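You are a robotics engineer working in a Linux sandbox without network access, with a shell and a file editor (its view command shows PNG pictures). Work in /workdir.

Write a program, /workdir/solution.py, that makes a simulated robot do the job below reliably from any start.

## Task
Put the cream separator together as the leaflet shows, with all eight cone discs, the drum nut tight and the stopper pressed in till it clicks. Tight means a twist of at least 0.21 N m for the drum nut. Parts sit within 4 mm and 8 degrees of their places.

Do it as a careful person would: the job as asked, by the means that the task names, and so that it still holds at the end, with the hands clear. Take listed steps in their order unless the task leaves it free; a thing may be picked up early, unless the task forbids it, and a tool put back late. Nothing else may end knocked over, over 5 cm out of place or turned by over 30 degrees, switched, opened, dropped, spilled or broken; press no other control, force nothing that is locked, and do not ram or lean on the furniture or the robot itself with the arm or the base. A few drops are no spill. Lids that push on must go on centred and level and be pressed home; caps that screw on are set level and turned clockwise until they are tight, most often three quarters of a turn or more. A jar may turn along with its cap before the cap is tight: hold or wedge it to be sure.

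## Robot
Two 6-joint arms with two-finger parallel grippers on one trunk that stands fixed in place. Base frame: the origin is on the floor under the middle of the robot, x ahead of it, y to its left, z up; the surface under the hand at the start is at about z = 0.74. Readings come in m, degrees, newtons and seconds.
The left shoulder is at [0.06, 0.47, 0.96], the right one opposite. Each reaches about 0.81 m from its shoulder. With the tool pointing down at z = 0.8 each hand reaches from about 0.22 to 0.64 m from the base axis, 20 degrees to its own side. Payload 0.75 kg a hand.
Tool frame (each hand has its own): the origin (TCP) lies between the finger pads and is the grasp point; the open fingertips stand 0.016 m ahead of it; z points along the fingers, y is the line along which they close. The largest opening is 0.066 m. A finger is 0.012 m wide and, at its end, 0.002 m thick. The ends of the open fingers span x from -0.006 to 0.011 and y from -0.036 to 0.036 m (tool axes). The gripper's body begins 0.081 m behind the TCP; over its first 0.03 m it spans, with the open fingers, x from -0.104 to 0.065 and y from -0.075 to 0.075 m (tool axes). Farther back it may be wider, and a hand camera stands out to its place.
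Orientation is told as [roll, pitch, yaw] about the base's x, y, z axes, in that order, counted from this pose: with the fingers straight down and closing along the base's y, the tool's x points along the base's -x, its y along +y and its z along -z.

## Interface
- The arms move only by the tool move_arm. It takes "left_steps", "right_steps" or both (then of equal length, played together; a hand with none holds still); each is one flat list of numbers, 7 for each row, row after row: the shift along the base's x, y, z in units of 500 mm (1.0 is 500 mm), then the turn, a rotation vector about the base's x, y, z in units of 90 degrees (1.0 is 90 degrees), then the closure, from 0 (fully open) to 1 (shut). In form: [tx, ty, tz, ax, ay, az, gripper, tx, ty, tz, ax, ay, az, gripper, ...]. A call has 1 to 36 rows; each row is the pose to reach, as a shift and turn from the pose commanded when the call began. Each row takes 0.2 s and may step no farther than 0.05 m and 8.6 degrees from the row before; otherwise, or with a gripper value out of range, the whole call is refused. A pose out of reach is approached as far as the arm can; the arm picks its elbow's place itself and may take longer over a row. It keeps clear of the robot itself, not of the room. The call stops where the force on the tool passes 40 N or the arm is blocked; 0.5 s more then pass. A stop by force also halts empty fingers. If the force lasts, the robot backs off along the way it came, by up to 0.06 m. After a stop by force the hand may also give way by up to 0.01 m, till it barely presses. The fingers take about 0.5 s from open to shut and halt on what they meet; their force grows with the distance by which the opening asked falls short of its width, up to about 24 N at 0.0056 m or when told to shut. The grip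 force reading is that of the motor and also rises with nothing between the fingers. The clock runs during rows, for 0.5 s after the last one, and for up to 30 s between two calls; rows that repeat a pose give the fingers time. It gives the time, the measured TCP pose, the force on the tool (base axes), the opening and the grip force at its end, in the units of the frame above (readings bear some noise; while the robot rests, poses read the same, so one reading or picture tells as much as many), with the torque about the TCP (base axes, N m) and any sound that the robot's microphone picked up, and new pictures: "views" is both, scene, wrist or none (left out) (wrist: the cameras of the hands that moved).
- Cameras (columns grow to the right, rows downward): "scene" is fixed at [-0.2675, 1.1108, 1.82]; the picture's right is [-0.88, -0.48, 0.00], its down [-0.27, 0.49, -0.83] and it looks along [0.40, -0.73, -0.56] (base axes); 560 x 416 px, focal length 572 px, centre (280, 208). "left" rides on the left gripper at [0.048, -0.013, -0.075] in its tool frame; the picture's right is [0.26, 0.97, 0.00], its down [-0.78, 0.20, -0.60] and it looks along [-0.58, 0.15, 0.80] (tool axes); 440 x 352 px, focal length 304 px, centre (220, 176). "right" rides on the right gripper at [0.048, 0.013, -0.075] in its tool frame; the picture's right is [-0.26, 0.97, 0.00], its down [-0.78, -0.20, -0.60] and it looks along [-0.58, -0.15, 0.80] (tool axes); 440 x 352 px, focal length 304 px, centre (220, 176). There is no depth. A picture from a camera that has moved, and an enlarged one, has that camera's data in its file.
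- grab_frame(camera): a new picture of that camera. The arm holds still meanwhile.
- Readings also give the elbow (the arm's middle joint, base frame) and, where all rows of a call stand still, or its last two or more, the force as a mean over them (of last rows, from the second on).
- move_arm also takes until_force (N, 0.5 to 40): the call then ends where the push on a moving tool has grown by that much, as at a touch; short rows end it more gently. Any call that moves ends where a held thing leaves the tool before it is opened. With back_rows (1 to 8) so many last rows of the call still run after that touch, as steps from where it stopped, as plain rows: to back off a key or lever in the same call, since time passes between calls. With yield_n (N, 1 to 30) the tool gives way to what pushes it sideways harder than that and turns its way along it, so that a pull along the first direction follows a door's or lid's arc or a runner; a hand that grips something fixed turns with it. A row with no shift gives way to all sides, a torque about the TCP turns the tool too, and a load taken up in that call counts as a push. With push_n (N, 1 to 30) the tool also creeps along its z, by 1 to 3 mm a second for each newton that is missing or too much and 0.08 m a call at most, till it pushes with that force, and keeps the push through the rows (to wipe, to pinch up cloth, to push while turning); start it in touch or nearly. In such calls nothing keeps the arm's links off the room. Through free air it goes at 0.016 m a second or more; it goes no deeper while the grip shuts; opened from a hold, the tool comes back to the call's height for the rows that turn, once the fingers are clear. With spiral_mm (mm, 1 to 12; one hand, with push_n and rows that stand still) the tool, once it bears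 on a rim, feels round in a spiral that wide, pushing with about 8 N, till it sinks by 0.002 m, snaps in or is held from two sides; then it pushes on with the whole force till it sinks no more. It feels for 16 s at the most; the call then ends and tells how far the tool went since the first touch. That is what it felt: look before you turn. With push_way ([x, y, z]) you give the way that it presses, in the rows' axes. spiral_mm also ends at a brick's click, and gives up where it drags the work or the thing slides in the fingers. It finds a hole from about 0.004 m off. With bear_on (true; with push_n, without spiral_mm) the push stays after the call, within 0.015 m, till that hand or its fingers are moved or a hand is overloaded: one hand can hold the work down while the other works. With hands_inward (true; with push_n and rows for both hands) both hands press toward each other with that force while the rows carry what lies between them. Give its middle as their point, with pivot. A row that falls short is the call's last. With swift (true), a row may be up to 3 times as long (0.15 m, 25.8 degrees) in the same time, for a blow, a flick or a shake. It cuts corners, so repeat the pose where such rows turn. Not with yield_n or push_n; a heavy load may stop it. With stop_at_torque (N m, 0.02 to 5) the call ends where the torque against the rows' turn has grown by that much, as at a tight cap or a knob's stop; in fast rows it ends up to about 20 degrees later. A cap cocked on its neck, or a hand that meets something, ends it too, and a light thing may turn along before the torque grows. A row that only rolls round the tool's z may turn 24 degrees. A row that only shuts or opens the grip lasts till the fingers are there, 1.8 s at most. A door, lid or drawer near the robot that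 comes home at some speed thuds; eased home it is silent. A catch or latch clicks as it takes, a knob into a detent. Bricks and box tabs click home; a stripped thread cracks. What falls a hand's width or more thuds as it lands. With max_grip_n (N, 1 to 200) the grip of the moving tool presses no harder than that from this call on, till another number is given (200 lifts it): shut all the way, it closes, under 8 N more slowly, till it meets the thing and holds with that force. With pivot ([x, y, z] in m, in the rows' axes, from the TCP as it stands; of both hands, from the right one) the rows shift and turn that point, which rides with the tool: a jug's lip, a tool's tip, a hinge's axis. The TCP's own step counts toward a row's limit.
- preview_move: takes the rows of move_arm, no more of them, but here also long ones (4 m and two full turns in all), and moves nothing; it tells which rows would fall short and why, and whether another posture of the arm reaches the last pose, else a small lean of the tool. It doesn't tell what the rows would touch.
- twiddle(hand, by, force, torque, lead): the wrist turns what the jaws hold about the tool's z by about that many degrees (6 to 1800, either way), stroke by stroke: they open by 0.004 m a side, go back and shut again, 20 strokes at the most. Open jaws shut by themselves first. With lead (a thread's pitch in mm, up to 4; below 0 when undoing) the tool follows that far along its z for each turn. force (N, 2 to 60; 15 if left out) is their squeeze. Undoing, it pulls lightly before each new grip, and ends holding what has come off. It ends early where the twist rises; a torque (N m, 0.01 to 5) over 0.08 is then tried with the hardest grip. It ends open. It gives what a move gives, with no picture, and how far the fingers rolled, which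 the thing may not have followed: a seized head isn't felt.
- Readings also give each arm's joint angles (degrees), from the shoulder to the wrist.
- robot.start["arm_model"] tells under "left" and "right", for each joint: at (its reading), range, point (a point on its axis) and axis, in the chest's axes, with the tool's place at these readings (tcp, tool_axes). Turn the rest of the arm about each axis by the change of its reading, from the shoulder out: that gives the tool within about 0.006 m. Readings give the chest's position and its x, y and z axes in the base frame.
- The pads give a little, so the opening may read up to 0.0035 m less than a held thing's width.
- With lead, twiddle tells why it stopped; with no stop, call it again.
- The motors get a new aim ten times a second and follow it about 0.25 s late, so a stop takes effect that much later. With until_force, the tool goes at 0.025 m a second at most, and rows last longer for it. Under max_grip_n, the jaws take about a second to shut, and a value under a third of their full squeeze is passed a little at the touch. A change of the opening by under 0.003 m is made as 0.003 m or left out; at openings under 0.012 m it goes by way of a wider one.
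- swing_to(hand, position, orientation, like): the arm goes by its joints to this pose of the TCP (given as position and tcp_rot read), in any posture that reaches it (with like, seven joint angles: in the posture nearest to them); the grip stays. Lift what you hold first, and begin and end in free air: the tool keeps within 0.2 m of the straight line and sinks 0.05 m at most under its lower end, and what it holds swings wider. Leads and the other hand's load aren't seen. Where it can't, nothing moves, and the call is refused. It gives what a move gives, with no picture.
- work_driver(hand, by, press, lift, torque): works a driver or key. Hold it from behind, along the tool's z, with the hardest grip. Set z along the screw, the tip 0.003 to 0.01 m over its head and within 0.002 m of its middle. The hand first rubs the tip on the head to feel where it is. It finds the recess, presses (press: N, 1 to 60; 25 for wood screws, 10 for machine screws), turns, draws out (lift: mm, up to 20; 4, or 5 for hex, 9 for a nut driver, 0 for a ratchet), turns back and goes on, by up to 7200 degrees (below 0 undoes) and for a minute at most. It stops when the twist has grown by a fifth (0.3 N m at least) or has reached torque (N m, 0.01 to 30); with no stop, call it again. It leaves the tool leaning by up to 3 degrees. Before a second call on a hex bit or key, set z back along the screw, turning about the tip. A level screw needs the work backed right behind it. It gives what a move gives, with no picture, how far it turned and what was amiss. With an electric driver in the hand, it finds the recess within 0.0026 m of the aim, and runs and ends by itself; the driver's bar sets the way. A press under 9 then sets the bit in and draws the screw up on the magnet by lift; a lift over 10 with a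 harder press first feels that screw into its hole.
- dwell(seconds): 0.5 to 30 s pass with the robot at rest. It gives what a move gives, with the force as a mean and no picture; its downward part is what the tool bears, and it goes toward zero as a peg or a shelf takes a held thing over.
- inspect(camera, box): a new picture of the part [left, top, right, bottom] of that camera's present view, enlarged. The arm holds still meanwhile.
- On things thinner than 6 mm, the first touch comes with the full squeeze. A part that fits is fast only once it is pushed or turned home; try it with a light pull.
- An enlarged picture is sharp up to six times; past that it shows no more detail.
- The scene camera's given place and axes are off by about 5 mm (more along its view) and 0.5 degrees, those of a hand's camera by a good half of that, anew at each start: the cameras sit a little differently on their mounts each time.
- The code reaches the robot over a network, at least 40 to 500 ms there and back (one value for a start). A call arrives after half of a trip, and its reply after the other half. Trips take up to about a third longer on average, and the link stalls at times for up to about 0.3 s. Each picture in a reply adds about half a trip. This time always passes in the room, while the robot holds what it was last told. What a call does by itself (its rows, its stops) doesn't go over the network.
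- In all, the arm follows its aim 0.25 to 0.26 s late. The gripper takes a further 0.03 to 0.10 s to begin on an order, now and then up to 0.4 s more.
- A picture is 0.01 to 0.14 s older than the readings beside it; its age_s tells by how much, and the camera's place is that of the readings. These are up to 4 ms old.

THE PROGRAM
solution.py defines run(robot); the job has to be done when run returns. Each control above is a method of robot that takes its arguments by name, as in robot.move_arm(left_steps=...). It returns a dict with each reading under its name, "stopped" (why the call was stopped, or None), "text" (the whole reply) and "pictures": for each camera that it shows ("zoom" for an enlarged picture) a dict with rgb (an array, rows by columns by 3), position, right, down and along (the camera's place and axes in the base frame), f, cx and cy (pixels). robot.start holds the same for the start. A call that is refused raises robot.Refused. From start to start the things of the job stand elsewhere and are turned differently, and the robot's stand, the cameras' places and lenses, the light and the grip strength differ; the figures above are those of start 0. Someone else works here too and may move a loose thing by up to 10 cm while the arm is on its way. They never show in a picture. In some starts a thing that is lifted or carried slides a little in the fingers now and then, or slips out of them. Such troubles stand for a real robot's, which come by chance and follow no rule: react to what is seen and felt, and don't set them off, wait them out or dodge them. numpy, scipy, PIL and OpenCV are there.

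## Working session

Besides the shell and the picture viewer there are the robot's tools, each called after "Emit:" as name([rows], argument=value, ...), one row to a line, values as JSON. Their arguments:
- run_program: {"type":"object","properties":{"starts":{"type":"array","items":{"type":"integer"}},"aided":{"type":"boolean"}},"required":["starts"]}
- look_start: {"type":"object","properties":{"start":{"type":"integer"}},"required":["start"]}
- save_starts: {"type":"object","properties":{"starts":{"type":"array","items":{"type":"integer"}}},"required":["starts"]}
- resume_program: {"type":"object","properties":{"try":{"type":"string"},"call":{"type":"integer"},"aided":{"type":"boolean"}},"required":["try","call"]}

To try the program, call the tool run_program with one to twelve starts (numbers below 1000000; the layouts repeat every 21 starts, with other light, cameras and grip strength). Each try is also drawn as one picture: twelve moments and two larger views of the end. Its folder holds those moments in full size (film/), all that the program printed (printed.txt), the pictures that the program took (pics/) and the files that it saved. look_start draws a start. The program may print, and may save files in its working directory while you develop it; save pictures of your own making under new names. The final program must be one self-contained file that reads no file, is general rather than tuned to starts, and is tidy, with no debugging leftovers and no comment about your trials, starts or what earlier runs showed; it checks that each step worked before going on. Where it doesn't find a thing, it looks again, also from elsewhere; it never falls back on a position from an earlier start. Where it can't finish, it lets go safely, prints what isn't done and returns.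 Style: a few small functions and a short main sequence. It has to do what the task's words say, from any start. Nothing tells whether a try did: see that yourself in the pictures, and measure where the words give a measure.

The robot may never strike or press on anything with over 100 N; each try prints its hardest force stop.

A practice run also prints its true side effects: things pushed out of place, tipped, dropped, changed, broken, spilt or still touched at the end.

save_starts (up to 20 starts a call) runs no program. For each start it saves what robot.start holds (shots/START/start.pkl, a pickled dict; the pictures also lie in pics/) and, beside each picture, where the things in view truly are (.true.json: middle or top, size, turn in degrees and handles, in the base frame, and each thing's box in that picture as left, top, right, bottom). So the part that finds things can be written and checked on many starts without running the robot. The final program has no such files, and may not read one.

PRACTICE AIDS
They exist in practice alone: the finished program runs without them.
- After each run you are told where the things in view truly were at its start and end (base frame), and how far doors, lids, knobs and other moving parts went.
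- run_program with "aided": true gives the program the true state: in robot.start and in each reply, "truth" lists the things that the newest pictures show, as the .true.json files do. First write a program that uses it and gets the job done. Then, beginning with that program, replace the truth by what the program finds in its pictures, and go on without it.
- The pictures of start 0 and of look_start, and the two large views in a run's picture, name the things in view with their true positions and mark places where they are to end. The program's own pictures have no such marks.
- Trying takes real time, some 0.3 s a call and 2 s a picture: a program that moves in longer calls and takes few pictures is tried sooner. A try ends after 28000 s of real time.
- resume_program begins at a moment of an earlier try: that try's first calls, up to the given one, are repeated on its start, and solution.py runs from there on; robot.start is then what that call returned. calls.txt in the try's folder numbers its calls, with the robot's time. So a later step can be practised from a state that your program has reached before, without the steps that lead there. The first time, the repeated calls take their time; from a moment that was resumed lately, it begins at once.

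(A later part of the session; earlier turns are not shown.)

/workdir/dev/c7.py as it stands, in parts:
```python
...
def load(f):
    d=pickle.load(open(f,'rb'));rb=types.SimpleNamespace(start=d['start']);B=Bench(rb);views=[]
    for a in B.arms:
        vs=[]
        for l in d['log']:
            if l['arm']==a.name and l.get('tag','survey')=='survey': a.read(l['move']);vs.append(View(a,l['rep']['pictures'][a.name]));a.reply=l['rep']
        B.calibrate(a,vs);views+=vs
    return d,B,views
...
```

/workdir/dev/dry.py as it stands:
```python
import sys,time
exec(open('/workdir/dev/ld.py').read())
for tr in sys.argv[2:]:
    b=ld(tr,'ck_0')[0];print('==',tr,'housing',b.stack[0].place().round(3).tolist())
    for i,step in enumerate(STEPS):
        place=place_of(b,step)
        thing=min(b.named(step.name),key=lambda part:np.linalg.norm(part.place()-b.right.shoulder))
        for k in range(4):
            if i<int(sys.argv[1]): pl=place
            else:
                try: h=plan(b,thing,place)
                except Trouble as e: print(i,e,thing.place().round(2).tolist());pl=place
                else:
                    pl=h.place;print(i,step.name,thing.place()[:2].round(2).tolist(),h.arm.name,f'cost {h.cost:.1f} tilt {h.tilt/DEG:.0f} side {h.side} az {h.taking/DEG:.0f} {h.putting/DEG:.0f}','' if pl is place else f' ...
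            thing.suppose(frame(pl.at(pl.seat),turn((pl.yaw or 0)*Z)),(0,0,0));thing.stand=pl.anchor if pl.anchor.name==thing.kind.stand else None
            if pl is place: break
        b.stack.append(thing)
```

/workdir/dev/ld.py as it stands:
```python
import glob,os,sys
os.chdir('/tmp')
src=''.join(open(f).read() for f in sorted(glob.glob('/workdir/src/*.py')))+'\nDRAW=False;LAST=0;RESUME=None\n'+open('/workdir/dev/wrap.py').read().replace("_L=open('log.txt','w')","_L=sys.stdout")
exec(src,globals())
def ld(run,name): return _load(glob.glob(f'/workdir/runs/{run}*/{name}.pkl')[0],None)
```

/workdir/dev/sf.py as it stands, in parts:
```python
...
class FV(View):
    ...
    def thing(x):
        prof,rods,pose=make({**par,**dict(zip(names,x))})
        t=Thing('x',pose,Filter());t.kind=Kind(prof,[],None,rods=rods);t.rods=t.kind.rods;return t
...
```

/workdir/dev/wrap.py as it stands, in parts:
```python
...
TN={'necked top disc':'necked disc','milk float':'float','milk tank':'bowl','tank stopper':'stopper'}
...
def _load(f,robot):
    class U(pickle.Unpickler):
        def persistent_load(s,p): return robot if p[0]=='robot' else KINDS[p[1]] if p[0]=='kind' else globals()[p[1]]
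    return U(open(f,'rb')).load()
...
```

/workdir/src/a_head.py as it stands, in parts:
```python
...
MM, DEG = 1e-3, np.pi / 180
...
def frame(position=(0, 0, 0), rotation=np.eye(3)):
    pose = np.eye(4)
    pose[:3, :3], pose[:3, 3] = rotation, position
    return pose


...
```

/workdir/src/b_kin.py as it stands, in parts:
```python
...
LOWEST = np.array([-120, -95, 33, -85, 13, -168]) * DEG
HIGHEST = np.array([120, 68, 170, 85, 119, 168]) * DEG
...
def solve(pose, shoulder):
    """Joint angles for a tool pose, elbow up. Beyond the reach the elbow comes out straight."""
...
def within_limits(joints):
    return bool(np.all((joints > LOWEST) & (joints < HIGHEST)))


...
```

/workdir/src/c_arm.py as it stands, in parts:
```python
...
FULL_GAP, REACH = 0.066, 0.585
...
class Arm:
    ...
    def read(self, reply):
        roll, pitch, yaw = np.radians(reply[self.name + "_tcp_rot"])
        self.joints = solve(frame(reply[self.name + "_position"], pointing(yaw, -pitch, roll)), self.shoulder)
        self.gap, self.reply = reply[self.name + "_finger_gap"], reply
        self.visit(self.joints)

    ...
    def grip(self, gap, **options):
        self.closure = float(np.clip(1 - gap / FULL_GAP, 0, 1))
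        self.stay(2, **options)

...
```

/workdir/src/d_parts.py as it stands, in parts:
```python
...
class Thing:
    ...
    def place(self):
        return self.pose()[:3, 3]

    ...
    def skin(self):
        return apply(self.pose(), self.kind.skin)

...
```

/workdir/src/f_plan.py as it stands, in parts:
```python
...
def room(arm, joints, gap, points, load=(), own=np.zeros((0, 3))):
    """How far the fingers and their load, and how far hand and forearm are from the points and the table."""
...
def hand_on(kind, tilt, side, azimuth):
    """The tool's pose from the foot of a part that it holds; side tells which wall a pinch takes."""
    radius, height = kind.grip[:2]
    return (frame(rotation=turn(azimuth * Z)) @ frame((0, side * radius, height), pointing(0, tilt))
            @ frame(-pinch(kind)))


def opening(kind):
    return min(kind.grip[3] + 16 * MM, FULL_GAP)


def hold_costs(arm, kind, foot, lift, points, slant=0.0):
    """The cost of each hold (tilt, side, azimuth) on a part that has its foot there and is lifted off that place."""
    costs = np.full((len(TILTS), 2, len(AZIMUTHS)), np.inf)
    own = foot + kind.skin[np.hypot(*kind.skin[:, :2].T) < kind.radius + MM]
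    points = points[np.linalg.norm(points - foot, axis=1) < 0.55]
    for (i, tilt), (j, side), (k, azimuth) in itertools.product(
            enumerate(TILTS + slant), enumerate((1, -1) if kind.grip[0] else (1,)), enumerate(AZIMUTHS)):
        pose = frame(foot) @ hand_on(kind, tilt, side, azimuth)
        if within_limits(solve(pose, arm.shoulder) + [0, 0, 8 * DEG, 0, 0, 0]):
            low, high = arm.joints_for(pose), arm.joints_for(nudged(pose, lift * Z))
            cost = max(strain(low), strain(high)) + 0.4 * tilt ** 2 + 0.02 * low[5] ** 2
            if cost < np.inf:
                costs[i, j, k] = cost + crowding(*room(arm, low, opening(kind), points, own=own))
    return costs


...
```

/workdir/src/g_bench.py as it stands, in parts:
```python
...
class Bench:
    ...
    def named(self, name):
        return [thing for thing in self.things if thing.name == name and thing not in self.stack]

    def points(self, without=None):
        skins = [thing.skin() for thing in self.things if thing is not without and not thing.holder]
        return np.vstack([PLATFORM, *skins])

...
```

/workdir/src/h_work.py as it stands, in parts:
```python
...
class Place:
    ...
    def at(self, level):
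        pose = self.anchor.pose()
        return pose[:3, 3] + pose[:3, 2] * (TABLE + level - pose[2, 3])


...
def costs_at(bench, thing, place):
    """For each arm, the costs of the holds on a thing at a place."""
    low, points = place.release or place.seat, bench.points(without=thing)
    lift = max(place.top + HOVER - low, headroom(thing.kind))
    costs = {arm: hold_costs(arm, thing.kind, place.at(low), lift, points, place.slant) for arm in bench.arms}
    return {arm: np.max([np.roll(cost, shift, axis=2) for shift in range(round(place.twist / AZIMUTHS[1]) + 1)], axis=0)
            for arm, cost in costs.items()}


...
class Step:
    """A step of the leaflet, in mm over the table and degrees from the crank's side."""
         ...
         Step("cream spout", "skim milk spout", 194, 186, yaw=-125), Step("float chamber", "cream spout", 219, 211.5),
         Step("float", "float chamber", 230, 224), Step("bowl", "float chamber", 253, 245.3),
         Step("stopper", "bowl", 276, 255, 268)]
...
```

Emit:
run_program(starts=[33,34,35,36,37,38,39,40], aided=true)

```text
start 33: the program ran to its end; ended at 102 s after 46 calls; force stops 0; side effects: none; picture: runs/029_start33/film.png
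truly, at the start (base frame, m): drum base middle [0.307, -0.152, 0.787], turned -101.0 degrees; sealing ring middle [0.372, -0.262, 0.754], turned -94.0 degrees; disc carrier middle [0.611, 0.086, 0.769], turned 126.0 degrees; cone disc middle [0.318, 0.236, 0.771], turned -88.0 degrees; cone disc middle [0.32, 0.15, 0.771], turned -88.0 degrees; cone disc middle [0.323, 0.064, 0.771], turned -88.0 degrees; cone disc middle [0.326, -0.022, 0.771], turned -88.0 degrees; cone disc middle [0.404, 0.238, 0.771], turned -88.0 degrees; cone disc middle [0.406, 0.152, 0.771], turned -88.0 degrees; cone disc middle [0.409, 0.066, 0.771], turned -88.0 degrees; cone disc middle [0.412, -0.02, 0.771], turned -88.0 degrees; necked top disc middle [0.55, -0.043, 0.759], turned -141.0 degrees; drum hood middle [0.524, 0.258, 0.777], turned -7.0 degrees; skim milk spout middle [0.338, -0.447, 0.779], turned -87.0 degrees; cream spout middle [0.494, -0.407, 0.756], turned -74.0 degrees; float chamber middle [0.38, -0.634, 0.76], turned 147.0 degrees
truly, at the end (base frame, m): drum base middle [0.307, -0.152, 0.787], turned -101.0 degrees; sealing ring middle [0.372, -0.262, 0.754], turned -94.0 degrees; disc carrier middle [0.611, 0.086, 0.769], turned 126.0 degrees; cone disc middle [0.318, 0.236, 0.771], turned -88.0 degrees; cone disc middle [0.32, 0.15, 0.771], turned -88.0 degrees; cone disc middle [0.323, 0.064, 0.771], turned -88.0 degrees; cone disc middle [0.326, -0.022, 0.771], turned -88.0 degrees; cone disc middle [0.404, 0.238, 0.771], turned -88.0 degrees; cone disc middle [0.406, 0.152, 0.771], turned -88.0 degrees; cone disc middle [0.409, 0.066, 0.771], turned -88.0 degrees; cone disc middle [0.412, -0.02, 0.771], turned -88.0 degrees; necked top disc middle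 [0.55, -0.043, 0.759], turned -141.0 degrees; drum hood middle [0.524, 0.258, 0.777], turned -7.0 degrees; skim milk spout middle [0.338, -0.447, 0.779], turned -87.0 degrees; cream spout middle [0.494, -0.407, 0.756], turned -74.0 degrees; float chamber middle [0.38, -0.634, 0.76], turned 147.0 degrees

start 34: the program ran to its end; ended at 92 s after 46 calls; force stops 0; side effects: none; picture: runs/029_start34/film.png
truly, at the start (base frame, m): drum base middle [0.288, -0.289, 0.787], turned -92.0 degrees; sealing ring middle [0.277, -0.424, 0.754], turned -86.0 degrees; disc carrier middle [0.646, -0.44, 0.769], turned -57.0 degrees; cone disc middle [0.34, 0.103, 0.771], turned -92.0 degrees; cone disc middle [0.336, 0.017, 0.771], turned -92.0 degrees; cone disc middle [0.333, -0.069, 0.771], turned -92.0 degrees; cone disc middle [0.329, -0.155, 0.771], turned -92.0 degrees; cone disc middle [0.426, 0.099, 0.771], turned -92.0 degrees; cone disc middle [0.422, 0.013, 0.771], turned -92.0 degrees; cone disc middle [0.419, -0.073, 0.771], turned -92.0 degrees; cone disc middle [0.415, -0.159, 0.771], turned -92.0 degrees; necked top disc middle [0.558, -0.044, 0.759], turned 41.0 degrees; drum hood middle [0.58, 0.055, 0.777], turned -96.0 degrees; skim milk spout middle [0.297, -0.593, 0.779], turned -72.0 degrees; cream spout middle [0.491, -0.598, 0.756], turned 93.0 degrees; float chamber middle [0.424, -0.854, 0.76], turned -61.0 degrees
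truly, at the end (base frame, m): drum base middle [0.288, -0.289, 0.787], turned -92.0 degrees; sealing ring middle [0.277, -0.424, 0.754], turned -86.0 degrees; disc carrier middle [0.646, -0.44, 0.769], turned -57.0 degrees; cone disc middle [0.34, 0.103, 0.771], turned -92.0 degrees; cone disc middle [0.336, 0.017, 0.771], turned -92.0 degrees; cone disc middle [0.333, -0.069, 0.771], turned -92.0 degrees; cone disc middle [0.329, -0.155, 0.771], turned -92.0 degrees; cone disc middle [0.426, 0.099, 0.771], turned -92.0 degrees; cone disc middle [0.422, 0.013, 0.771], turned -92.0 degrees; cone disc middle [0.419, -0.073, 0.771], turned -92.0 degrees; cone disc middle [0.415, -0.159, 0.771], turned -92.0 degrees; necked top disc middle [0.558, -0.044, 0.759], turned 41.0 degrees; drum hood middle [0.58, 0.055, 0.777], turned -96.0 degrees; skim milk spout middle [0.297, -0.593, 0.779], turned -72.0 degrees; cream spout middle [0.491, -0.598, 0.756], turned 93.0 degrees; float chamber middle [0.424, -0.854, 0.76], turned -61.0 degrees

start 35: the program ran to its end; ended at 94 s after 46 calls; force stops 0; side effects: none; picture: runs/029_start35/film.png
truly, at the start (base frame, m): drum base middle [0.314, -0.208, 0.787], turned -72.0 degrees; sealing ring middle [0.306, -0.319, 0.754], turned -86.0 degrees; disc carrier middle [0.609, -0.323, 0.769], turned -54.0 degrees; cone disc middle [0.259, 0.166, 0.771], turned -86.0 degrees; cone disc middle [0.265, 0.08, 0.771], turned -86.0 degrees; cone disc middle [0.272, -0.006, 0.771], turned -86.0 degrees; cone disc middle [0.278, -0.092, 0.771], turned -86.0 degrees; cone disc middle [0.345, 0.172, 0.771], turned -86.0 degrees; cone disc middle [0.351, 0.086, 0.771], turned -86.0 degrees; cone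 disc middle [0.358, 0.001, 0.771], turned -86.0 degrees; cone disc middle [0.364, -0.085, 0.771], turned -86.0 degrees; drum hood middle [0.564, 0.165, 0.777], turned -54.0 degrees; skim milk spout middle [0.305, -0.464, 0.779], turned -87.0 degrees; cream spout middle [0.438, -0.465, 0.756], turned -88.0 degrees; float chamber middle [0.334, -0.683, 0.76], turned 45.0 degrees; milk float middle [0.594, -0.172, 0.749], turned 28.0 degrees
truly, at the end (base frame, m): drum base middle [0.314, -0.208, 0.787], turned -72.0 degrees; sealing ring middle [0.306, -0.319, 0.754], turned -86.0 degrees; disc carrier middle [0.609, -0.323, 0.769], turned -54.0 degrees; cone disc middle [0.259, 0.166, 0.771], turned -86.0 degrees; cone disc middle [0.265, 0.08, 0.771], turned -86.0 degrees; cone disc middle [0.272, -0.006, 0.771], turned -86.0 degrees; cone disc middle [0.278, -0.092, 0.771], turned -86.0 degrees; cone disc middle [0.345, 0.172, 0.771], turned -86.0 degrees; cone disc middle [0.351, 0.086, 0.771], turned -86.0 degrees; cone disc middle [0.358, 0.001, 0.771], turned -86.0 degrees; cone disc middle [0.364, -0.085, 0.771], turned -86.0 degrees; necked top disc middle [0.494, -0.011, 0.759], turned -108.0 degrees; drum hood middle [0.564, 0.165, 0.777], turned -54.0 degrees; skim milk spout middle [0.305, -0.464, 0.779], turned -87.0 degrees; cream spout middle [0.438, -0.465, 0.756], turned -88.0 degrees; float chamber middle [0.334, -0.683, 0.76], turned 45.0 degrees

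start 36: the program ran to its end; ended at 91 s after 46 calls; force stops 0; side effects: none; picture: runs/029_start36/film.png
truly, at the start (base frame, m): drum base middle [0.299, -0.221, 0.787], turned -101.0 degrees; sealing ring middle [0.358, -0.331, 0.754], turned -64.0 degrees; disc carrier middle [0.556, 0.038, 0.769], turned -97.0 degrees; cone disc middle [0.329, 0.171, 0.771], turned -94.0 degrees; cone disc middle [0.324, 0.085, 0.771], turned -94.0 degrees; cone disc middle [0.318, -0.001, 0.771], turned -94.0 degrees; cone disc middle [0.313, -0.086, 0.771], turned -94.0 degrees; cone disc middle [0.415, 0.166, 0.771], turned -94.0 degrees; cone disc middle [0.409, 0.08, 0.771], turned -94.0 degrees; cone disc middle [0.404, -0.006, 0.771], turned -94.0 degrees; cone disc middle [0.399, -0.092, 0.771], turned -94.0 degrees; necked top disc middle [0.538, 0.141, 0.759], turned -71.0 degrees; drum hood middle [0.523, -0.058, 0.777], turned 45.0 degrees; skim milk spout middle [0.316, -0.513, 0.779], turned -95.0 degrees; cream spout middle [0.458, -0.507, 0.756], turned -85.0 degrees; float chamber middle [0.498, -0.792, 0.76], turned 89.0 degrees
truly, at the end (base frame, m): drum base middle [0.299, -0.221, 0.787], turned -101.0 degrees; sealing ring middle [0.358, -0.331, 0.754], turned -64.0 degrees; disc carrier middle [0.556, 0.038, 0.769], turned -97.0 degrees; cone disc middle [0.329, 0.171, 0.771], turned -94.0 degrees; cone disc middle [0.324, 0.085, 0.771], turned -94.0 degrees; cone disc middle [0.318, -0.001, 0.771], turned -94.0 degrees; cone disc middle [0.313, -0.086, 0.771], turned -94.0 degrees; cone disc middle [0.415, 0.166, 0.771], turned -94.0 degrees; cone disc middle [0.409, 0.08, 0.771], turned -94.0 degrees; cone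 disc middle [0.404, -0.006, 0.771], turned -94.0 degrees; cone disc middle [0.399, -0.092, 0.771], turned -94.0 degrees; necked top disc middle [0.538, 0.141, 0.759], turned -71.0 degrees; drum hood middle [0.523, -0.058, 0.777], turned 45.0 degrees; skim milk spout middle [0.316, -0.513, 0.779], turned -95.0 degrees; cream spout middle [0.458, -0.507, 0.756], turned -85.0 degrees; float chamber middle [0.498, -0.792, 0.76], turned 89.0 degrees

start 37: the program ran to its end; ended at 101 s after 46 calls; force stops 0; side effects: none; picture: runs/029_start37/film.png
truly, at the start (base frame, m): drum base middle [0.305, -0.119, 0.787], turned -102.0 degrees; sealing ring middle [0.347, -0.263, 0.754], turned -119.0 degrees; disc carrier middle [0.698, -0.203, 0.769], turned 6.0 degrees; cone disc middle [0.301, 0.255, 0.771], turned -90.0 degrees; cone disc middle [0.301, 0.169, 0.771], turned -90.0 degrees; cone disc middle [0.3, 0.083, 0.771], turned -90.0 degrees; cone disc middle [0.3, -0.003, 0.771], turned -90.0 degrees; cone disc middle [0.387, 0.254, 0.771], turned -90.0 degrees; cone disc middle [0.387, 0.168, 0.771], turned -90.0 degrees; cone disc middle [0.386, 0.082, 0.771], turned -90.0 degrees; cone disc middle [0.386, -0.004, 0.771], turned -90.0 degrees; necked top disc middle [0.528, 0.118, 0.759], turned 178.0 degrees; drum hood middle [0.556, 0.01, 0.777], turned 174.0 degrees; skim milk spout middle [0.34, -0.44, 0.779], turned -99.0 degrees; cream spout middle [0.507, -0.445, 0.756], turned -93.0 degrees; float chamber middle [0.39, -0.632, 0.76], turned -21.0 degrees
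truly, at the end (base frame, m): drum base middle [0.305, -0.119, 0.787], turned -102.0 degrees; sealing ring middle [0.347, -0.263, 0.754], turned -119.0 degrees; disc carrier middle [0.698, -0.203, 0.769], turned 6.0 degrees; cone disc middle [0.301, 0.255, 0.771], turned -90.0 degrees; cone disc middle [0.301, 0.169, 0.771], turned -90.0 degrees; cone disc middle [0.3, 0.083, 0.771], turned -90.0 degrees; cone disc middle [0.3, -0.003, 0.771], turned -90.0 degrees; cone disc middle [0.387, 0.254, 0.771], turned -90.0 degrees; cone disc middle [0.387, 0.168, 0.771], turned -90.0 degrees; cone disc middle [0.386, 0.082, 0.771], turned -90.0 degrees; cone disc middle [0.386, -0.004, 0.771], turned -90.0 degrees; necked top disc middle [0.528, 0.118, 0.759], turned 178.0 degrees; drum hood middle [0.556, 0.01, 0.777], turned 174.0 degrees; skim milk spout middle [0.34, -0.44, 0.779], turned -99.0 degrees; cream spout middle [0.507, -0.445, 0.756], turned -93.0 degrees; float chamber middle [0.39, -0.632, 0.76], turned -21.0 degrees

start 38: the program ran to its end; ended at 88 s after 46 calls; force stops 0; side effects: none; picture: runs/029_start38/film.png
truly, at the start (base frame, m): drum base middle [0.393, -0.16, 0.787], turned -34.0 degrees; sealing ring middle [0.37, -0.283, 0.754], turned -83.0 degrees; disc carrier middle [0.625, 0.035, 0.769], turned -107.0 degrees; cone disc middle [0.304, 0.263, 0.771], turned -87.0 degrees; cone disc middle [0.308, 0.177, 0.771], turned -87.0 degrees; cone disc middle [0.312, 0.091, 0.771], turned -87.0 degrees; cone disc middle [0.316, 0.005, 0.771], turned -87.0 degrees; cone disc middle [0.39, 0.267, 0.771], turned -87.0 degrees; cone disc middle [0.394, 0.181, 0.771], turned -87.0 degrees; cone disc middle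 [0.398, 0.095, 0.771], turned -87.0 degrees; cone disc middle [0.401, 0.009, 0.771], turned -87.0 degrees; necked top disc middle [0.688, -0.141, 0.759], turned -91.0 degrees; drum hood middle [0.538, 0.197, 0.777], turned -85.0 degrees; skim milk spout middle [0.328, -0.436, 0.779], turned -79.0 degrees; cream spout middle [0.513, -0.416, 0.756], turned -59.0 degrees; float chamber middle [0.402, -0.627, 0.76], turned 28.0 degrees
truly, at the end (base frame, m): drum base middle [0.393, -0.16, 0.787], turned -34.0 degrees; disc carrier middle [0.625, 0.035, 0.769], turned -107.0 degrees; cone disc middle [0.304, 0.263, 0.771], turned -87.0 degrees; cone disc middle [0.308, 0.177, 0.771], turned -87.0 degrees; cone disc middle [0.312, 0.091, 0.771], turned -87.0 degrees; cone disc middle [0.316, 0.005, 0.771], turned -87.0 degrees; cone disc middle [0.39, 0.267, 0.771], turned -87.0 degrees; cone disc middle [0.394, 0.181, 0.771], turned -87.0 degrees; cone disc middle [0.398, 0.095, 0.771], turned -87.0 degrees; cone disc middle [0.401, 0.009, 0.771], turned -87.0 degrees; necked top disc middle [0.688, -0.141, 0.759], turned -91.0 degrees; drum hood middle [0.538, 0.197, 0.777], turned -85.0 degrees; skim milk spout middle [0.328, -0.436, 0.779], turned -79.0 degrees; cream spout middle [0.513, -0.416, 0.756], turned -59.0 degrees; float chamber middle [0.402, -0.627, 0.76], turned 28.0 degrees; milk float middle [0.629, 0.181, 0.749], turned -121.0 degrees

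start 39: the program ran to its end; ended at 93 s after 46 calls; force stops 0; side effects: none; picture: runs/029_start39/film.png
truly, at the start (base frame, m): drum base middle [0.327, 0.006, 0.787], turned -59.0 degrees; sealing ring middle [0.318, -0.105, 0.754], turned -84.0 degrees; disc carrier middle [0.556, 0.163, 0.769], turned -36.0 degrees; cone disc middle [0.272, 0.404, 0.771], turned -88.0 degrees; cone disc middle [0.275, 0.318, 0.771], turned -88.0 degrees; cone disc middle [0.277, 0.232, 0.771], turned -88.0 degrees; cone disc middle [0.28, 0.146, 0.771], turned -88.0 degrees; cone disc middle [0.358, 0.406, 0.771], turned -88.0 degrees; cone disc middle [0.36, 0.32, 0.771], turned -88.0 degrees; cone disc middle [0.363, 0.234, 0.771], turned -88.0 degrees; cone disc middle [0.365, 0.148, 0.771], turned -88.0 degrees; necked top disc middle [0.667, -0.089, 0.759], turned 15.0 degrees; drum hood middle [0.465, 0.334, 0.777], turned 6.0 degrees; skim milk spout middle [0.273, -0.261, 0.779], turned -87.0 degrees; cream spout middle [0.528, -0.29, 0.756], turned 108.0 degrees; float chamber middle [0.34, -0.57, 0.76], turned -29.0 degrees
truly, at the end (base frame, m): drum base middle [0.327, 0.006, 0.787], turned -59.0 degrees; sealing ring middle [0.318, -0.105, 0.754], turned -84.0 degrees; disc carrier middle [0.556, 0.163, 0.769], turned -36.0 degrees; cone disc middle [0.272, 0.404, 0.771], turned -88.0 degrees; cone disc middle [0.275, 0.318, 0.771], turned -88.0 degrees; cone disc middle [0.277, 0.232, 0.771], turned -88.0 degrees; cone disc middle [0.28, 0.146, 0.771], turned -88.0 degrees; cone disc middle [0.358, 0.406, 0.771], turned -88.0 degrees; cone disc middle [0.36, 0.32, 0.771], turned -88.0 degrees; cone disc middle [0.363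, 0.234, 0.771], turned -88.0 degrees; cone disc middle [0.365, 0.148, 0.771], turned -88.0 degrees; necked top disc middle [0.667, -0.089, 0.759], turned 15.0 degrees; drum hood middle [0.465, 0.334, 0.777], turned 6.0 degrees; skim milk spout middle [0.273, -0.261, 0.779], turned -87.0 degrees; cream spout middle [0.528, -0.29, 0.756], turned 108.0 degrees; float chamber middle [0.34, -0.57, 0.76], turned -29.0 degrees

start 40: the program ran to its end; ended at 98 s after 46 calls; force stops 0; side effects: none; picture: runs/029_start40/film.png
truly, at the start (base frame, m): drum base middle [0.289, -0.158, 0.787], turned -81.0 degrees; sealing ring middle [0.304, -0.352, 0.754], turned -118.0 degrees; disc carrier middle [0.651, -0.211, 0.769], turned 83.0 degrees; cone disc middle [0.296, 0.211, 0.771], turned -91.0 degrees; cone disc middle [0.295, 0.125, 0.771], turned -91.0 degrees; cone disc middle [0.294, 0.039, 0.771], turned -91.0 degrees; cone disc middle [0.293, -0.047, 0.771], turned -91.0 degrees; cone disc middle [0.382, 0.21, 0.771], turned -91.0 degrees; cone disc middle [0.381, 0.124, 0.771], turned -91.0 degrees; cone disc middle [0.38, 0.038, 0.771], turned -91.0 degrees; cone disc middle [0.379, -0.048, 0.771], turned -91.0 degrees; necked top disc middle [0.572, 0.056, 0.759], turned -69.0 degrees; drum hood middle [0.507, 0.175, 0.777], turned -170.0 degrees; skim milk spout middle [0.284, -0.529, 0.779], turned -75.0 degrees; cream spout middle [0.513, -0.445, 0.756], turned -80.0 degrees; float chamber middle [0.47, -0.663, 0.76], turned 156.0 degrees
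truly, at the end (base frame, m): drum base middle [0.289, -0.158, 0.787], turned -81.0 degrees; disc carrier middle [0.651, -0.211, 0.769], turned 83.0 degrees; cone disc middle [0.296, 0.211, 0.771], turned -91.0 degrees; cone disc middle [0.295, 0.125, 0.771], turned -91.0 degrees; cone disc middle [0.294, 0.039, 0.771], turned -91.0 degrees; cone disc middle [0.293, -0.047, 0.771], turned -91.0 degrees; cone disc middle [0.382, 0.21, 0.771], turned -91.0 degrees; cone disc middle [0.381, 0.124, 0.771], turned -91.0 degrees; cone disc middle [0.38, 0.038, 0.771], turned -91.0 degrees; cone disc middle [0.379, -0.048, 0.771], turned -91.0 degrees; necked top disc middle [0.572, 0.056, 0.759], turned -69.0 degrees; drum hood middle [0.507, 0.175, 0.777], turned -170.0 degrees; skim milk spout middle [0.284, -0.529, 0.779], turned -75.0 degrees; cream spout middle [0.513, -0.445, 0.756], turned -80.0 degrees; float chamber middle [0.47, -0.663, 0.76], turned 156.0 degrees; milk tank middle [0.718, -0.68, 0.785], turned 30.0 degrees
```

```bash
cd /workdir; grep CHECKPOINT runs/02[89]*/log.txt
```

```text
runs/028_start23/log.txt:[46] CHECKPOINT 0 198s
runs/028_start26/log.txt:[46] CHECKPOINT 0 189s
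runs/028_start27/log.txt:[46] CHECKPOINT 0 197s
runs/028_start28/log.txt:[46] CHECKPOINT 0 202s
runs/028_start29/log.txt:[46] CHECKPOINT 0 193s
runs/028_start31/log.txt:[46] CHECKPOINT 0 202s
runs/028_start32/log.txt:[46] CHECKPOINT 0 185s
runs/029_start33/log.txt:[46] CHECKPOINT 0 187s
runs/029_start34/log.txt:[46] CHECKPOINT 0 189s
runs/029_start35/log.txt:[46] CHECKPOINT 0 182s
runs/029_start36/log.txt:[46] CHECKPOINT 0 191s
runs/029_start37/log.txt:[46] CHECKPOINT 0 197s
runs/029_start38/log.txt:[46] CHECKPOINT 0 184s
runs/029_start39/log.txt:[46] CHECKPOINT 0 189s
runs/029_start40/log.txt:[46] CHECKPOINT 0 189s
```

```bash
cd /workdir; cat > dev/maps.py <<'E'
exec(open('/workdir/dev/ld.py').read())
import json
for d in sorted(glob.glob('/workdir/runs/02[389]*/ck_0.pkl')):
    s=int(d.split('start')[1].split('/')[0]);b=_load(d,None)[0]
    tr=[t for c in('scene','left','right') for t in json.load(open(f'/workdir/shots/{s%21}/pics/000_{c}.true.json'))['things']]
    err={}
    for t in tr:
        n=TN.get(t['name'],t['name']);c=b.named(n)
        if c and 'spout' not in n: err[n+str(t['centre'])]=min(np.hypot(*(x.place()[:2]-t['centre'][:2])) for x in c)
    w=max(err,key=err.get)
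    print(s,s%21,' '.join(f"{n[-5:]} {t.place()[0]:.2f},{t.place()[1]:.2f}" for n in('housing','drum nut','float','stopper','bowl') for t in b.things if t.name==n),f'| worst {w.split("[")[0]} {err[w]*1000:.1f}')
E
python3 dev/maps.py
```

```text
3 3 using 0.52,-0.15 m nut 0.64,-0.04 float 0.53,0.02 opper 0.66,-0.30 bowl 0.74,-0.61 | worst necked disc 5.7
4 4 using 0.47,-0.25 m nut 0.58,-0.32 float 0.45,-0.06 opper 0.61,-0.44 bowl 0.61,-0.70 | worst cone disc 5.7
23 2 using 0.48,-0.06 m nut 0.64,-0.15 float 0.59,0.21 opper 0.62,-0.22 bowl 0.65,-0.47 | worst float chamber 7.1
26 5 using 0.52,-0.20 m nut 0.59,-0.31 float 0.49,-0.05 opper 0.65,-0.30 bowl 0.80,-0.65 | worst cone disc 2.6
27 6 using 0.47,-0.15 m nut 0.65,-0.29 float 0.59,0.08 opper 0.57,-0.38 bowl 0.71,-0.63 | worst cone disc 5.1
28 7 using 0.47,-0.25 m nut 0.61,0.03 float 0.60,-0.14 opper 0.61,-0.39 bowl 0.65,-0.68 | worst cone disc 4.3
29 8 using 0.47,-0.15 m nut 0.59,-0.27 float 0.60,0.13 opper 0.69,-0.28 bowl 0.68,-0.66 | worst disc carrier 1.9
31 10 using 0.47,-0.05 m nut 0.58,-0.02 float 0.62,0.18 opper 0.68,-0.16 bowl 0.73,-0.35 | worst float 8.3
32 11 using 0.47,-0.35 m nut 0.48,-0.09 float 0.60,-0.09 opper 0.62,-0.53 bowl 0.68,-0.81 | worst float chamber 4.7
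33 12 using 0.52,-0.21 m nut 0.69,-0.15 float 0.72,-0.28 opper 0.68,-0.38 bowl 0.67,-0.64 | worst drum hood 9.9
34 13 using 0.47,-0.35 m nut 0.55,-0.19 float 0.60,-0.32 opper 0.61,-0.55 bowl 0.69,-0.72 | worst float chamber 4.9
35 14 using 0.48,-0.25 m nut 0.73,-0.24 float 0.60,-0.17 opper 0.60,-0.42 bowl 0.69,-0.63 | worst float chamber 5.8
36 15 using 0.52,-0.30 m nut 0.68,-0.31 float 0.73,-0.24 opper 0.67,-0.41 bowl 0.75,-0.69 | worst cone disc 4.8
37 16 using 0.53,-0.20 m nut 0.51,-0.07 float 0.62,0.12 opper 0.65,-0.32 bowl 0.73,-0.55 | worst float chamber 9.1
38 17 using 0.53,-0.20 m nut 0.68,-0.25 float 0.63,0.18 opper 0.72,-0.38 bowl 0.61,-0.63 | worst drum hood 5.2
39 18 using 0.47,-0.05 m nut 0.57,0.33 float 0.45,0.08 opper 0.69,-0.20 bowl 0.54,-0.52 | worst cone disc 6.3
40 19 using 0.47,-0.25 m nut 0.39,-0.36 float 0.56,-0.15 opper 0.67,-0.38 bowl 0.72,-0.68 | worst float chamber 3.6
```

```bash
cd /workdir; python3 - <<'E'
import re
p='src/f_plan.py';s=open(p).read()
s=s.replace("def hold_costs(arm, kind, foot, lift, points, slant=0.0):","def hold_costs(arm, kind, foot, lift, gap, points, slant=0.0):").replace("room(arm, low, opening(kind), points, own=own)","room(arm, low, gap, points, own=own)")
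open(p,'w').write(s)
p='src/h_work.py';s=open(p).read()
s=s.replace("    costs = {arm: hold_costs(arm, thing.kind, place.at(low), lift, points, place.slant) for arm in bench.arms}",
"    gap = opening(thing.kind) if place.anchor is thing else min(thing.kind.grip[3] + 8 * MM, FULL_GAP)\n    costs = {arm: hold_costs(arm, thing.kind, place.at(low), lift, gap, points, place.slant) for arm in bench.arms}")
s=s.replace('Step("float", "float chamber", 230, 224)','Step("float", "float chamber", 230, 224, 227)')
open(p,'w').write(s)
E
export OMP_NUM_THREADS=1 OPENBLAS_NUM_THREADS=1
(python3 dev/dry.py 0 023_start3 023_start4 028_start23 028_start26 028_start27 028_start28 028_start29 028_start31 028_start32 > /tmp/d1.txt &
python3 dev/dry.py 0 029_start33 029_start34 029_start35 029_start36 029_start37 029_start38 029_start39 029_start40 > /tmp/d2.txt; wait); cat /tmp/d1.txt /tmp/d2.txt | grep -v "^\[0\]" | awk '/^==/ || /no way/ || /via/ || ($0 ~ /cost/ && substr($0,index($0,"cost")+5,5)+0>3.5)'
```

```text
== 023_start3 housing [0.522, -0.147, 0.74]
2 disc carrier [0.52, 0.26] left cost 4.9 tilt 20 side 1 az 276 288 via [0.34, -0.11]
8 cone disc [0.38, 0.19] left cost 5.0 tilt 0 side 1 az 324 0 via [0.31, 0.01]
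9 cone disc [0.29, 0.26] left cost 4.9 tilt -10 side 1 az 0 0 via [0.31, 0.01]
10 cone disc [0.37, 0.27] left cost 4.8 tilt 0 side 1 az 0 0 via [0.31, 0.01]
11 necked disc [0.63, 0.17] left cost 5.1 tilt 30 side 1 az 288 324 via [0.34, -0.11]
12 drum hood [0.52, 0.15] left cost 4.1 tilt 20 side 1 az 336 288 via [0.34, -0.11]
13 there is no way to take hold of the drum nut [0.64, -0.04, 0.74]
17 there is no way to take hold of the float [0.53, 0.02, 0.74]
== 023_start4 housing [0.469, -0.249, 0.74]
9 cone disc [0.26, 0.22] left cost 5.1 tilt -10 side 1 az 0 348 via [0.33, 0.04]
10 cone disc [0.34, 0.21] left cost 4.7 tilt 0 side 1 az 348 276 via [0.33, 0.04]
12 drum hood [0.58, 0.19] left cost 4.3 tilt 30 side 1 az 12 264 via [0.28, -0.15]
17 there is no way to take hold of the float [0.45, -0.06, 0.74]
== 028_start23 housing [0.478, -0.055, 0.74]
13 there is no way to take hold of the drum nut [0.64, -0.15, 0.74]
17 there is no way to take hold of the float [0.59, 0.21, 0.74]
== 028_start26 housing [0.522, -0.199, 0.74]
8 cone disc [0.39, 0.16] right cost 4.5 tilt -40 side 1 az 252 276 
9 cone disc [0.3, 0.25] left cost 5.0 tilt -10 side 1 az 0 0 via [0.31, -0.01]
10 cone disc [0.38, 0.25] left cost 4.8 tilt 0 side 1 az 348 0 via [0.31, -0.01]
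11 necked disc [0.61, 0.08] left cost 4.8 tilt 30 side 1 az 312 264 via [0.3, -0.13]
12 drum hood [0.53, 0.24] left cost 4.2 tilt 20 side 1 az 312 276 via [0.3, -0.13]
13 drum nut [0.59, -0.31] right cost 4.9 tilt -30 side 1 az 240 300 
17 there is no way to take hold of the float [0.49, -0.05, 0.74]
18 bowl [0.8, -0.65] right cost 8.6 tilt 45 side -1 az 312 300 
== 028_start27 housing [0.472, -0.147, 0.74]
2 there is no way to take hold of the disc carrier [0.59, -0.08, 0.74]
7 cone disc [0.24, 0.18] left cost 5.4 tilt 10 side 1 az 180 264 via [0.33, 0.01]
8 cone disc [0.33, 0.18] left cost 5.1 tilt 10 side 1 az 0 264 via [0.33, 0.01]
9 cone disc [0.24, 0.27] left cost 5.3 tilt 10 side 1 az 180 264 via [0.33, 0.01]
10 cone disc [0.33, 0.27] left cost 4.9 tilt 0 side 1 az 336 252 via [0.33, 0.01]
12 drum hood [0.44, 0.19] left cost 4.1 tilt 10 side 1 az 324 288 via [0.44, 0.03]
17 there is no way to take hold of the float [0.59, 0.08, 0.74]
== 028_start28 housing [0.471, -0.252, 0.74]
9 cone disc [0.25, 0.21] left cost 5.3 tilt 10 side 1 az 180 276 via [0.35, 0.04]
10 cone disc [0.34, 0.21] left cost 5.0 tilt 0 side 1 az 348 288 via [0.35, 0.04]
11 necked disc [0.44, 0.26] left cost 4.9 tilt -30 side 1 az 12 84 via [0.3, -0.15]
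13 drum nut [0.61, 0.03] left cost 7.0 tilt 38 side 1 az 324 276 via [0.46, -0.07]
17 there is no way to take hold of the float [0.6, -0.14, 0.74]
== 028_start29 housing [0.473, -0.149, 0.74]
5 cone disc [0.25, 0.08] right cost 3.6 tilt 20 side 1 az 156 24 
7 cone disc [0.25, 0.16] left cost 5.5 tilt 10 side 1 az 180 252 via [0.34, -0.01]
8 cone disc [0.33, 0.17] right cost 4.4 tilt -40 side 1 az 252 288 
9 cone disc [0.25, 0.25] left cost 5.3 tilt 10 side 1 az 180 252 via [0.34, -0.01]
10 cone disc [0.33, 0.25] left cost 4.9 tilt 0 side 1 az 0 240 via [0.34, -0.01]
11 necked disc [0.56, 0.01] right cost 4.0 tilt 45 side 1 az 12 336 
17 there is no way to take hold of the float [0.6, 0.13, 0.74]
== 028_start31 housing [0.471, -0.045, 0.74]
13 there is no way to take hold of the drum nut [0.58, -0.02, 0.74]
17 there is no way to take hold of the float [0.62, 0.18, 0.74]
== 028_start32 housing [0.473, -0.353, 0.74]
1 sealing ring [0.28, -0.45] right cost 4.0 tilt 20 side 1 az 216 336 
17 there is no way to take hold of the float [0.6, -0.09, 0.74]
== 029_start33 housing [0.524, -0.208, 0.74]
2 disc carrier [0.62, 0.08] left cost 5.3 tilt 30 side 1 az 324 288 via [0.34, -0.15]
8 cone disc [0.41, 0.15] right cost 4.1 tilt -40 side 1 az 252 132 
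9 cone disc [0.32, 0.23] left cost 4.9 tilt 0 side 1 az 0 0 via [0.33, -0.03]
10 cone disc [0.41, 0.23] left cost 4.8 tilt 10 side 1 az 336 276 via [0.33, -0.03]
12 drum hood [0.53, 0.25] left cost 4.2 tilt 20 side 1 az 324 264 via [0.28, -0.13]
13 there is no way to take hold of the drum nut [0.69, -0.15, 0.74]
17 there is no way to take hold of the float [0.72, -0.28, 0.74]
== 029_start34 housing [0.471, -0.354, 0.74]
17 there is no way to take hold of the float [0.6, -0.32, 0.74]
== 029_start35 housing [0.477, -0.248, 0.74]
9 cone disc [0.26, 0.17] right cost 3.6 tilt -30 side 1 az 288 108 
10 cone disc [0.35, 0.17] right cost 4.8 tilt -40 side 1 az 252 120 
12 drum hood [0.56, 0.17] left cost 4.2 tilt 20 side 1 az 324 312 via [0.5, -0.01]
13 drum nut [0.73, -0.24] right cost 10.7 tilt -40 side 1 az 216 312 
17 there is no way to take hold of the float [0.6, -0.17, 0.74]
== 029_start36 housing [0.524, -0.303, 0.74]
2 disc carrier [0.55, 0.04] left cost 7.2 tilt -40 side 1 az 96 96 via [0.28, -0.21]
10 cone disc [0.41, 0.16] left cost 4.8 tilt 0 side 1 az 324 276 via [0.32, -0.0]
11 necked disc [0.53, 0.14] left cost 7.4 tilt 45 side 1 az 264 300 via [0.3, -0.21]
13 there is no way to take hold of the drum nut [0.68, -0.31, 0.74]
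17 there is no way to take hold of the float [0.73, -0.24, 0.74]
== 029_start37 housing [0.53, -0.198, 0.74]
2 disc carrier [0.7, -0.2] right cost 8.4 tilt 38 side 1 az 36 72 
8 cone disc [0.39, 0.17] left cost 4.9 tilt 0 side 1 az 312 0 via [0.31, -0.0]
9 cone disc [0.3, 0.26] left cost 4.9 tilt -10 side 1 az 0 0 via [0.31, -0.0]
10 cone disc [0.39, 0.26] left cost 4.8 tilt 0 side 1 az 324 0 via [0.31, -0.0]
11 necked disc [0.53, 0.12] left cost 4.5 tilt 20 side 1 az 276 288 via [0.34, -0.11]
17 there is no way to take hold of the float [0.62, 0.12, 0.74]
== 029_start38 housing [0.526, -0.203, 0.74]
2 disc carrier [0.63, 0.03] left cost 5.9 tilt 45 side 1 az 324 264 via [0.3, -0.15]
8 cone disc [0.4, 0.18] left cost 5.0 tilt 0 side 1 az 276 0 via [0.32, 0.0]
9 cone disc [0.31, 0.26] left cost 4.9 tilt -10 side 1 az 0 0 via [0.32, 0.0]
10 cone disc [0.39, 0.26] left cost 4.8 tilt 0 side 1 az 324 0 via [0.32, 0.0]
11 there is no way to take hold of the necked disc [0.69, -0.14, 0.74]
12 drum hood [0.54, 0.19] left cost 4.1 tilt 20 side 1 az 336 276 via [0.3, -0.13]
17 there is no way to take hold of the float [0.63, 0.18, 0.74]
== 029_start39 housing [0.474, -0.047, 0.74]
11 necked disc [0.67, -0.08] right cost 4.4 tilt 45 side 1 az 36 84 
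17 there is no way to take hold of the float [0.45, 0.08, 0.74]
== 029_start40 housing [0.475, -0.253, 0.74]
9 cone disc [0.3, 0.21] left cost 5.0 tilt -10 side 1 az 0 0 via [0.29, 0.04]
10 cone disc [0.38, 0.21] left cost 4.9 tilt 0 side 1 az 336 0 via [0.29, 0.04]
11 necked disc [0.57, 0.05] right cost 4.9 tilt 50 side 1 az 48 312 
12 drum hood [0.51, 0.17] left cost 4.2 tilt 20 side 1 az 336 312 via [0.48, -0.03]
17 there is no way to take hold of the float [0.56, -0.15, 0.74]
```

```bash
cd /workdir; cat > dev/t1.py <<'E'
exec(open('/workdir/dev/ld.py').read())
HIGHEST[1]=69.5*DEG;LOWEST[2]=26*DEG
for tr,name in [('023_start3','drum nut'),('028_start23','drum nut'),('028_start31','drum nut'),('029_start33','drum nut'),('029_start36','drum nut'),('029_start35','drum nut'),('028_start27','disc carrier'),('029_start38','necked disc'),('029_start37','disc carrier'),('029_start33','float'),('029_start36','float')]:
    b=ld(tr,'ck_0')[0];t=b.named(name)[0];k=t.kind
    print(tr,name,t.place()[:2].round(3).tolist(),'rel',((t.place()-b.stack[0].place())[:2]*1000).round().tolist())
    b.things=[x for x in b.things if x is t or x.name=='housing' or np.linalg.norm(x.place()-t.place())<.3]
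    pts=b.points(t);own=t.skin()
    for arm in b.arms:
        best=(-1,)
        for tilt in np.arange(-60,61,3)*DEG:
            for az in np.arange(0,360,4)*DEG:
                pose=frame(t.place())@hand_on(k,tilt,1,az);j=solve(pose,arm.shoulder)
                if not within_limits(j): continue
                j=j-arm.belief.mean[arm.zero]
                tips,body=room(arm,j,k.grip[3]+10*MM,pts,own=own)
                m=min(tips.min(),body.min())
                if m>best[0]: best=(m,round(tilt/DEG),round(az/DEG),(j/DEG).round(),(tips*1000).round(),(body*1000).round())
        if len(best)>1: print('   ',arm.name,round(best[0]*1000),*best[1:])
E
python3 dev/t1.py
```

```text
023_start3 drum nut [0.64, -0.045] rel [118.0, 102.0]
    right -17 54 12 [ 42.  69.  47. -62.  29.  78.] [36. 36. 17. 15. 17.  5.] [ -6. -10.  -1. -17. -17.]
028_start23 drum nut [0.636, -0.154] rel [158.0, -99.0]
    right 4 36 340 [ 38.  67.  41. -37.  56.  74.] [33.  7. 29.  4. 29. 13.] [17. 13. 30. 10. 12.]
028_start31 drum nut [0.581, -0.016] rel [110.0, 29.0]
    right -10 54 76 [ 30.  66.  53.  69.  39. -94.] [ 7. 10. -0. -7. -7. 29.] [-10. -10.  13.   8.  47.]
    left -7 45 296 [-38.  69.  43. -39.  30.  55.] [19.  5.  2.  5. -7.  0.] [-4.  4. 24. 12. 69.]
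029_start33 drum nut [0.692, -0.151] rel [168.0, 56.0]
    right 2 36 28 [26. 68. 40.  6. 36. -5.] [41. 33. 37. 19. 25. 19.] [14.  2. 56.  4.  8.]
029_start36 drum nut [0.682, -0.311] rel [159.0, -8.0]
    right 1 15 28 [ 12.  67.  36.   7.  62. -12.] [ 7. 21.  2. 17. 14. 19.] [ 3.  1. 48. 11. 54.]
029_start35 drum nut [0.731, -0.237] rel [254.0, 11.0]
    right 16 39 12 [ 21.  67.  43. -11.  32.  15.] [100. 100. 100. 100. 100. 100.] [43. 16. 88. 36. 29.]
028_start27 disc carrier [0.586, -0.082] rel [114.0, 65.0]
    right -2 21 72 [ 33.  68.  29.  12.  66. -41.] [29. 46.  9. 27.  2. 27.] [-2. -2. 40. 10. 67.]
029_start38 necked disc [0.69, -0.145] rel [164.0, 59.0]
    right 1 39 8 [ 31.  68.  37. -21.  41.  38.] [58. 20. 52. 20. 52. 11.] [ 9.  1. 54.  7. 20.]
029_start37 disc carrier [0.705, -0.2] rel [175.0, -2.0]
    right 12 33 36 [ 20.  67.  34.  12.  49. -19.] [27. 37. 15. 37. 12. 50.] [14. 15. 59. 20. 60.]
029_start33 float [0.72, -0.284] rel [196.0, -76.0]
    right 15 36 348 [ 21.  66.  43. -24.  43.  47.] [45. 20. 33. 15. 33. 20.] [16. 16. 55. 26. 23.]
029_start36 float [0.728, -0.237] rel [205.0, 66.0]
    right 14 39 4 [ 21.  68.  41. -17.  35.  35.] [83. 18. 83. 17. 83. 29.] [27. 18. 71. 22. 14.]
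```

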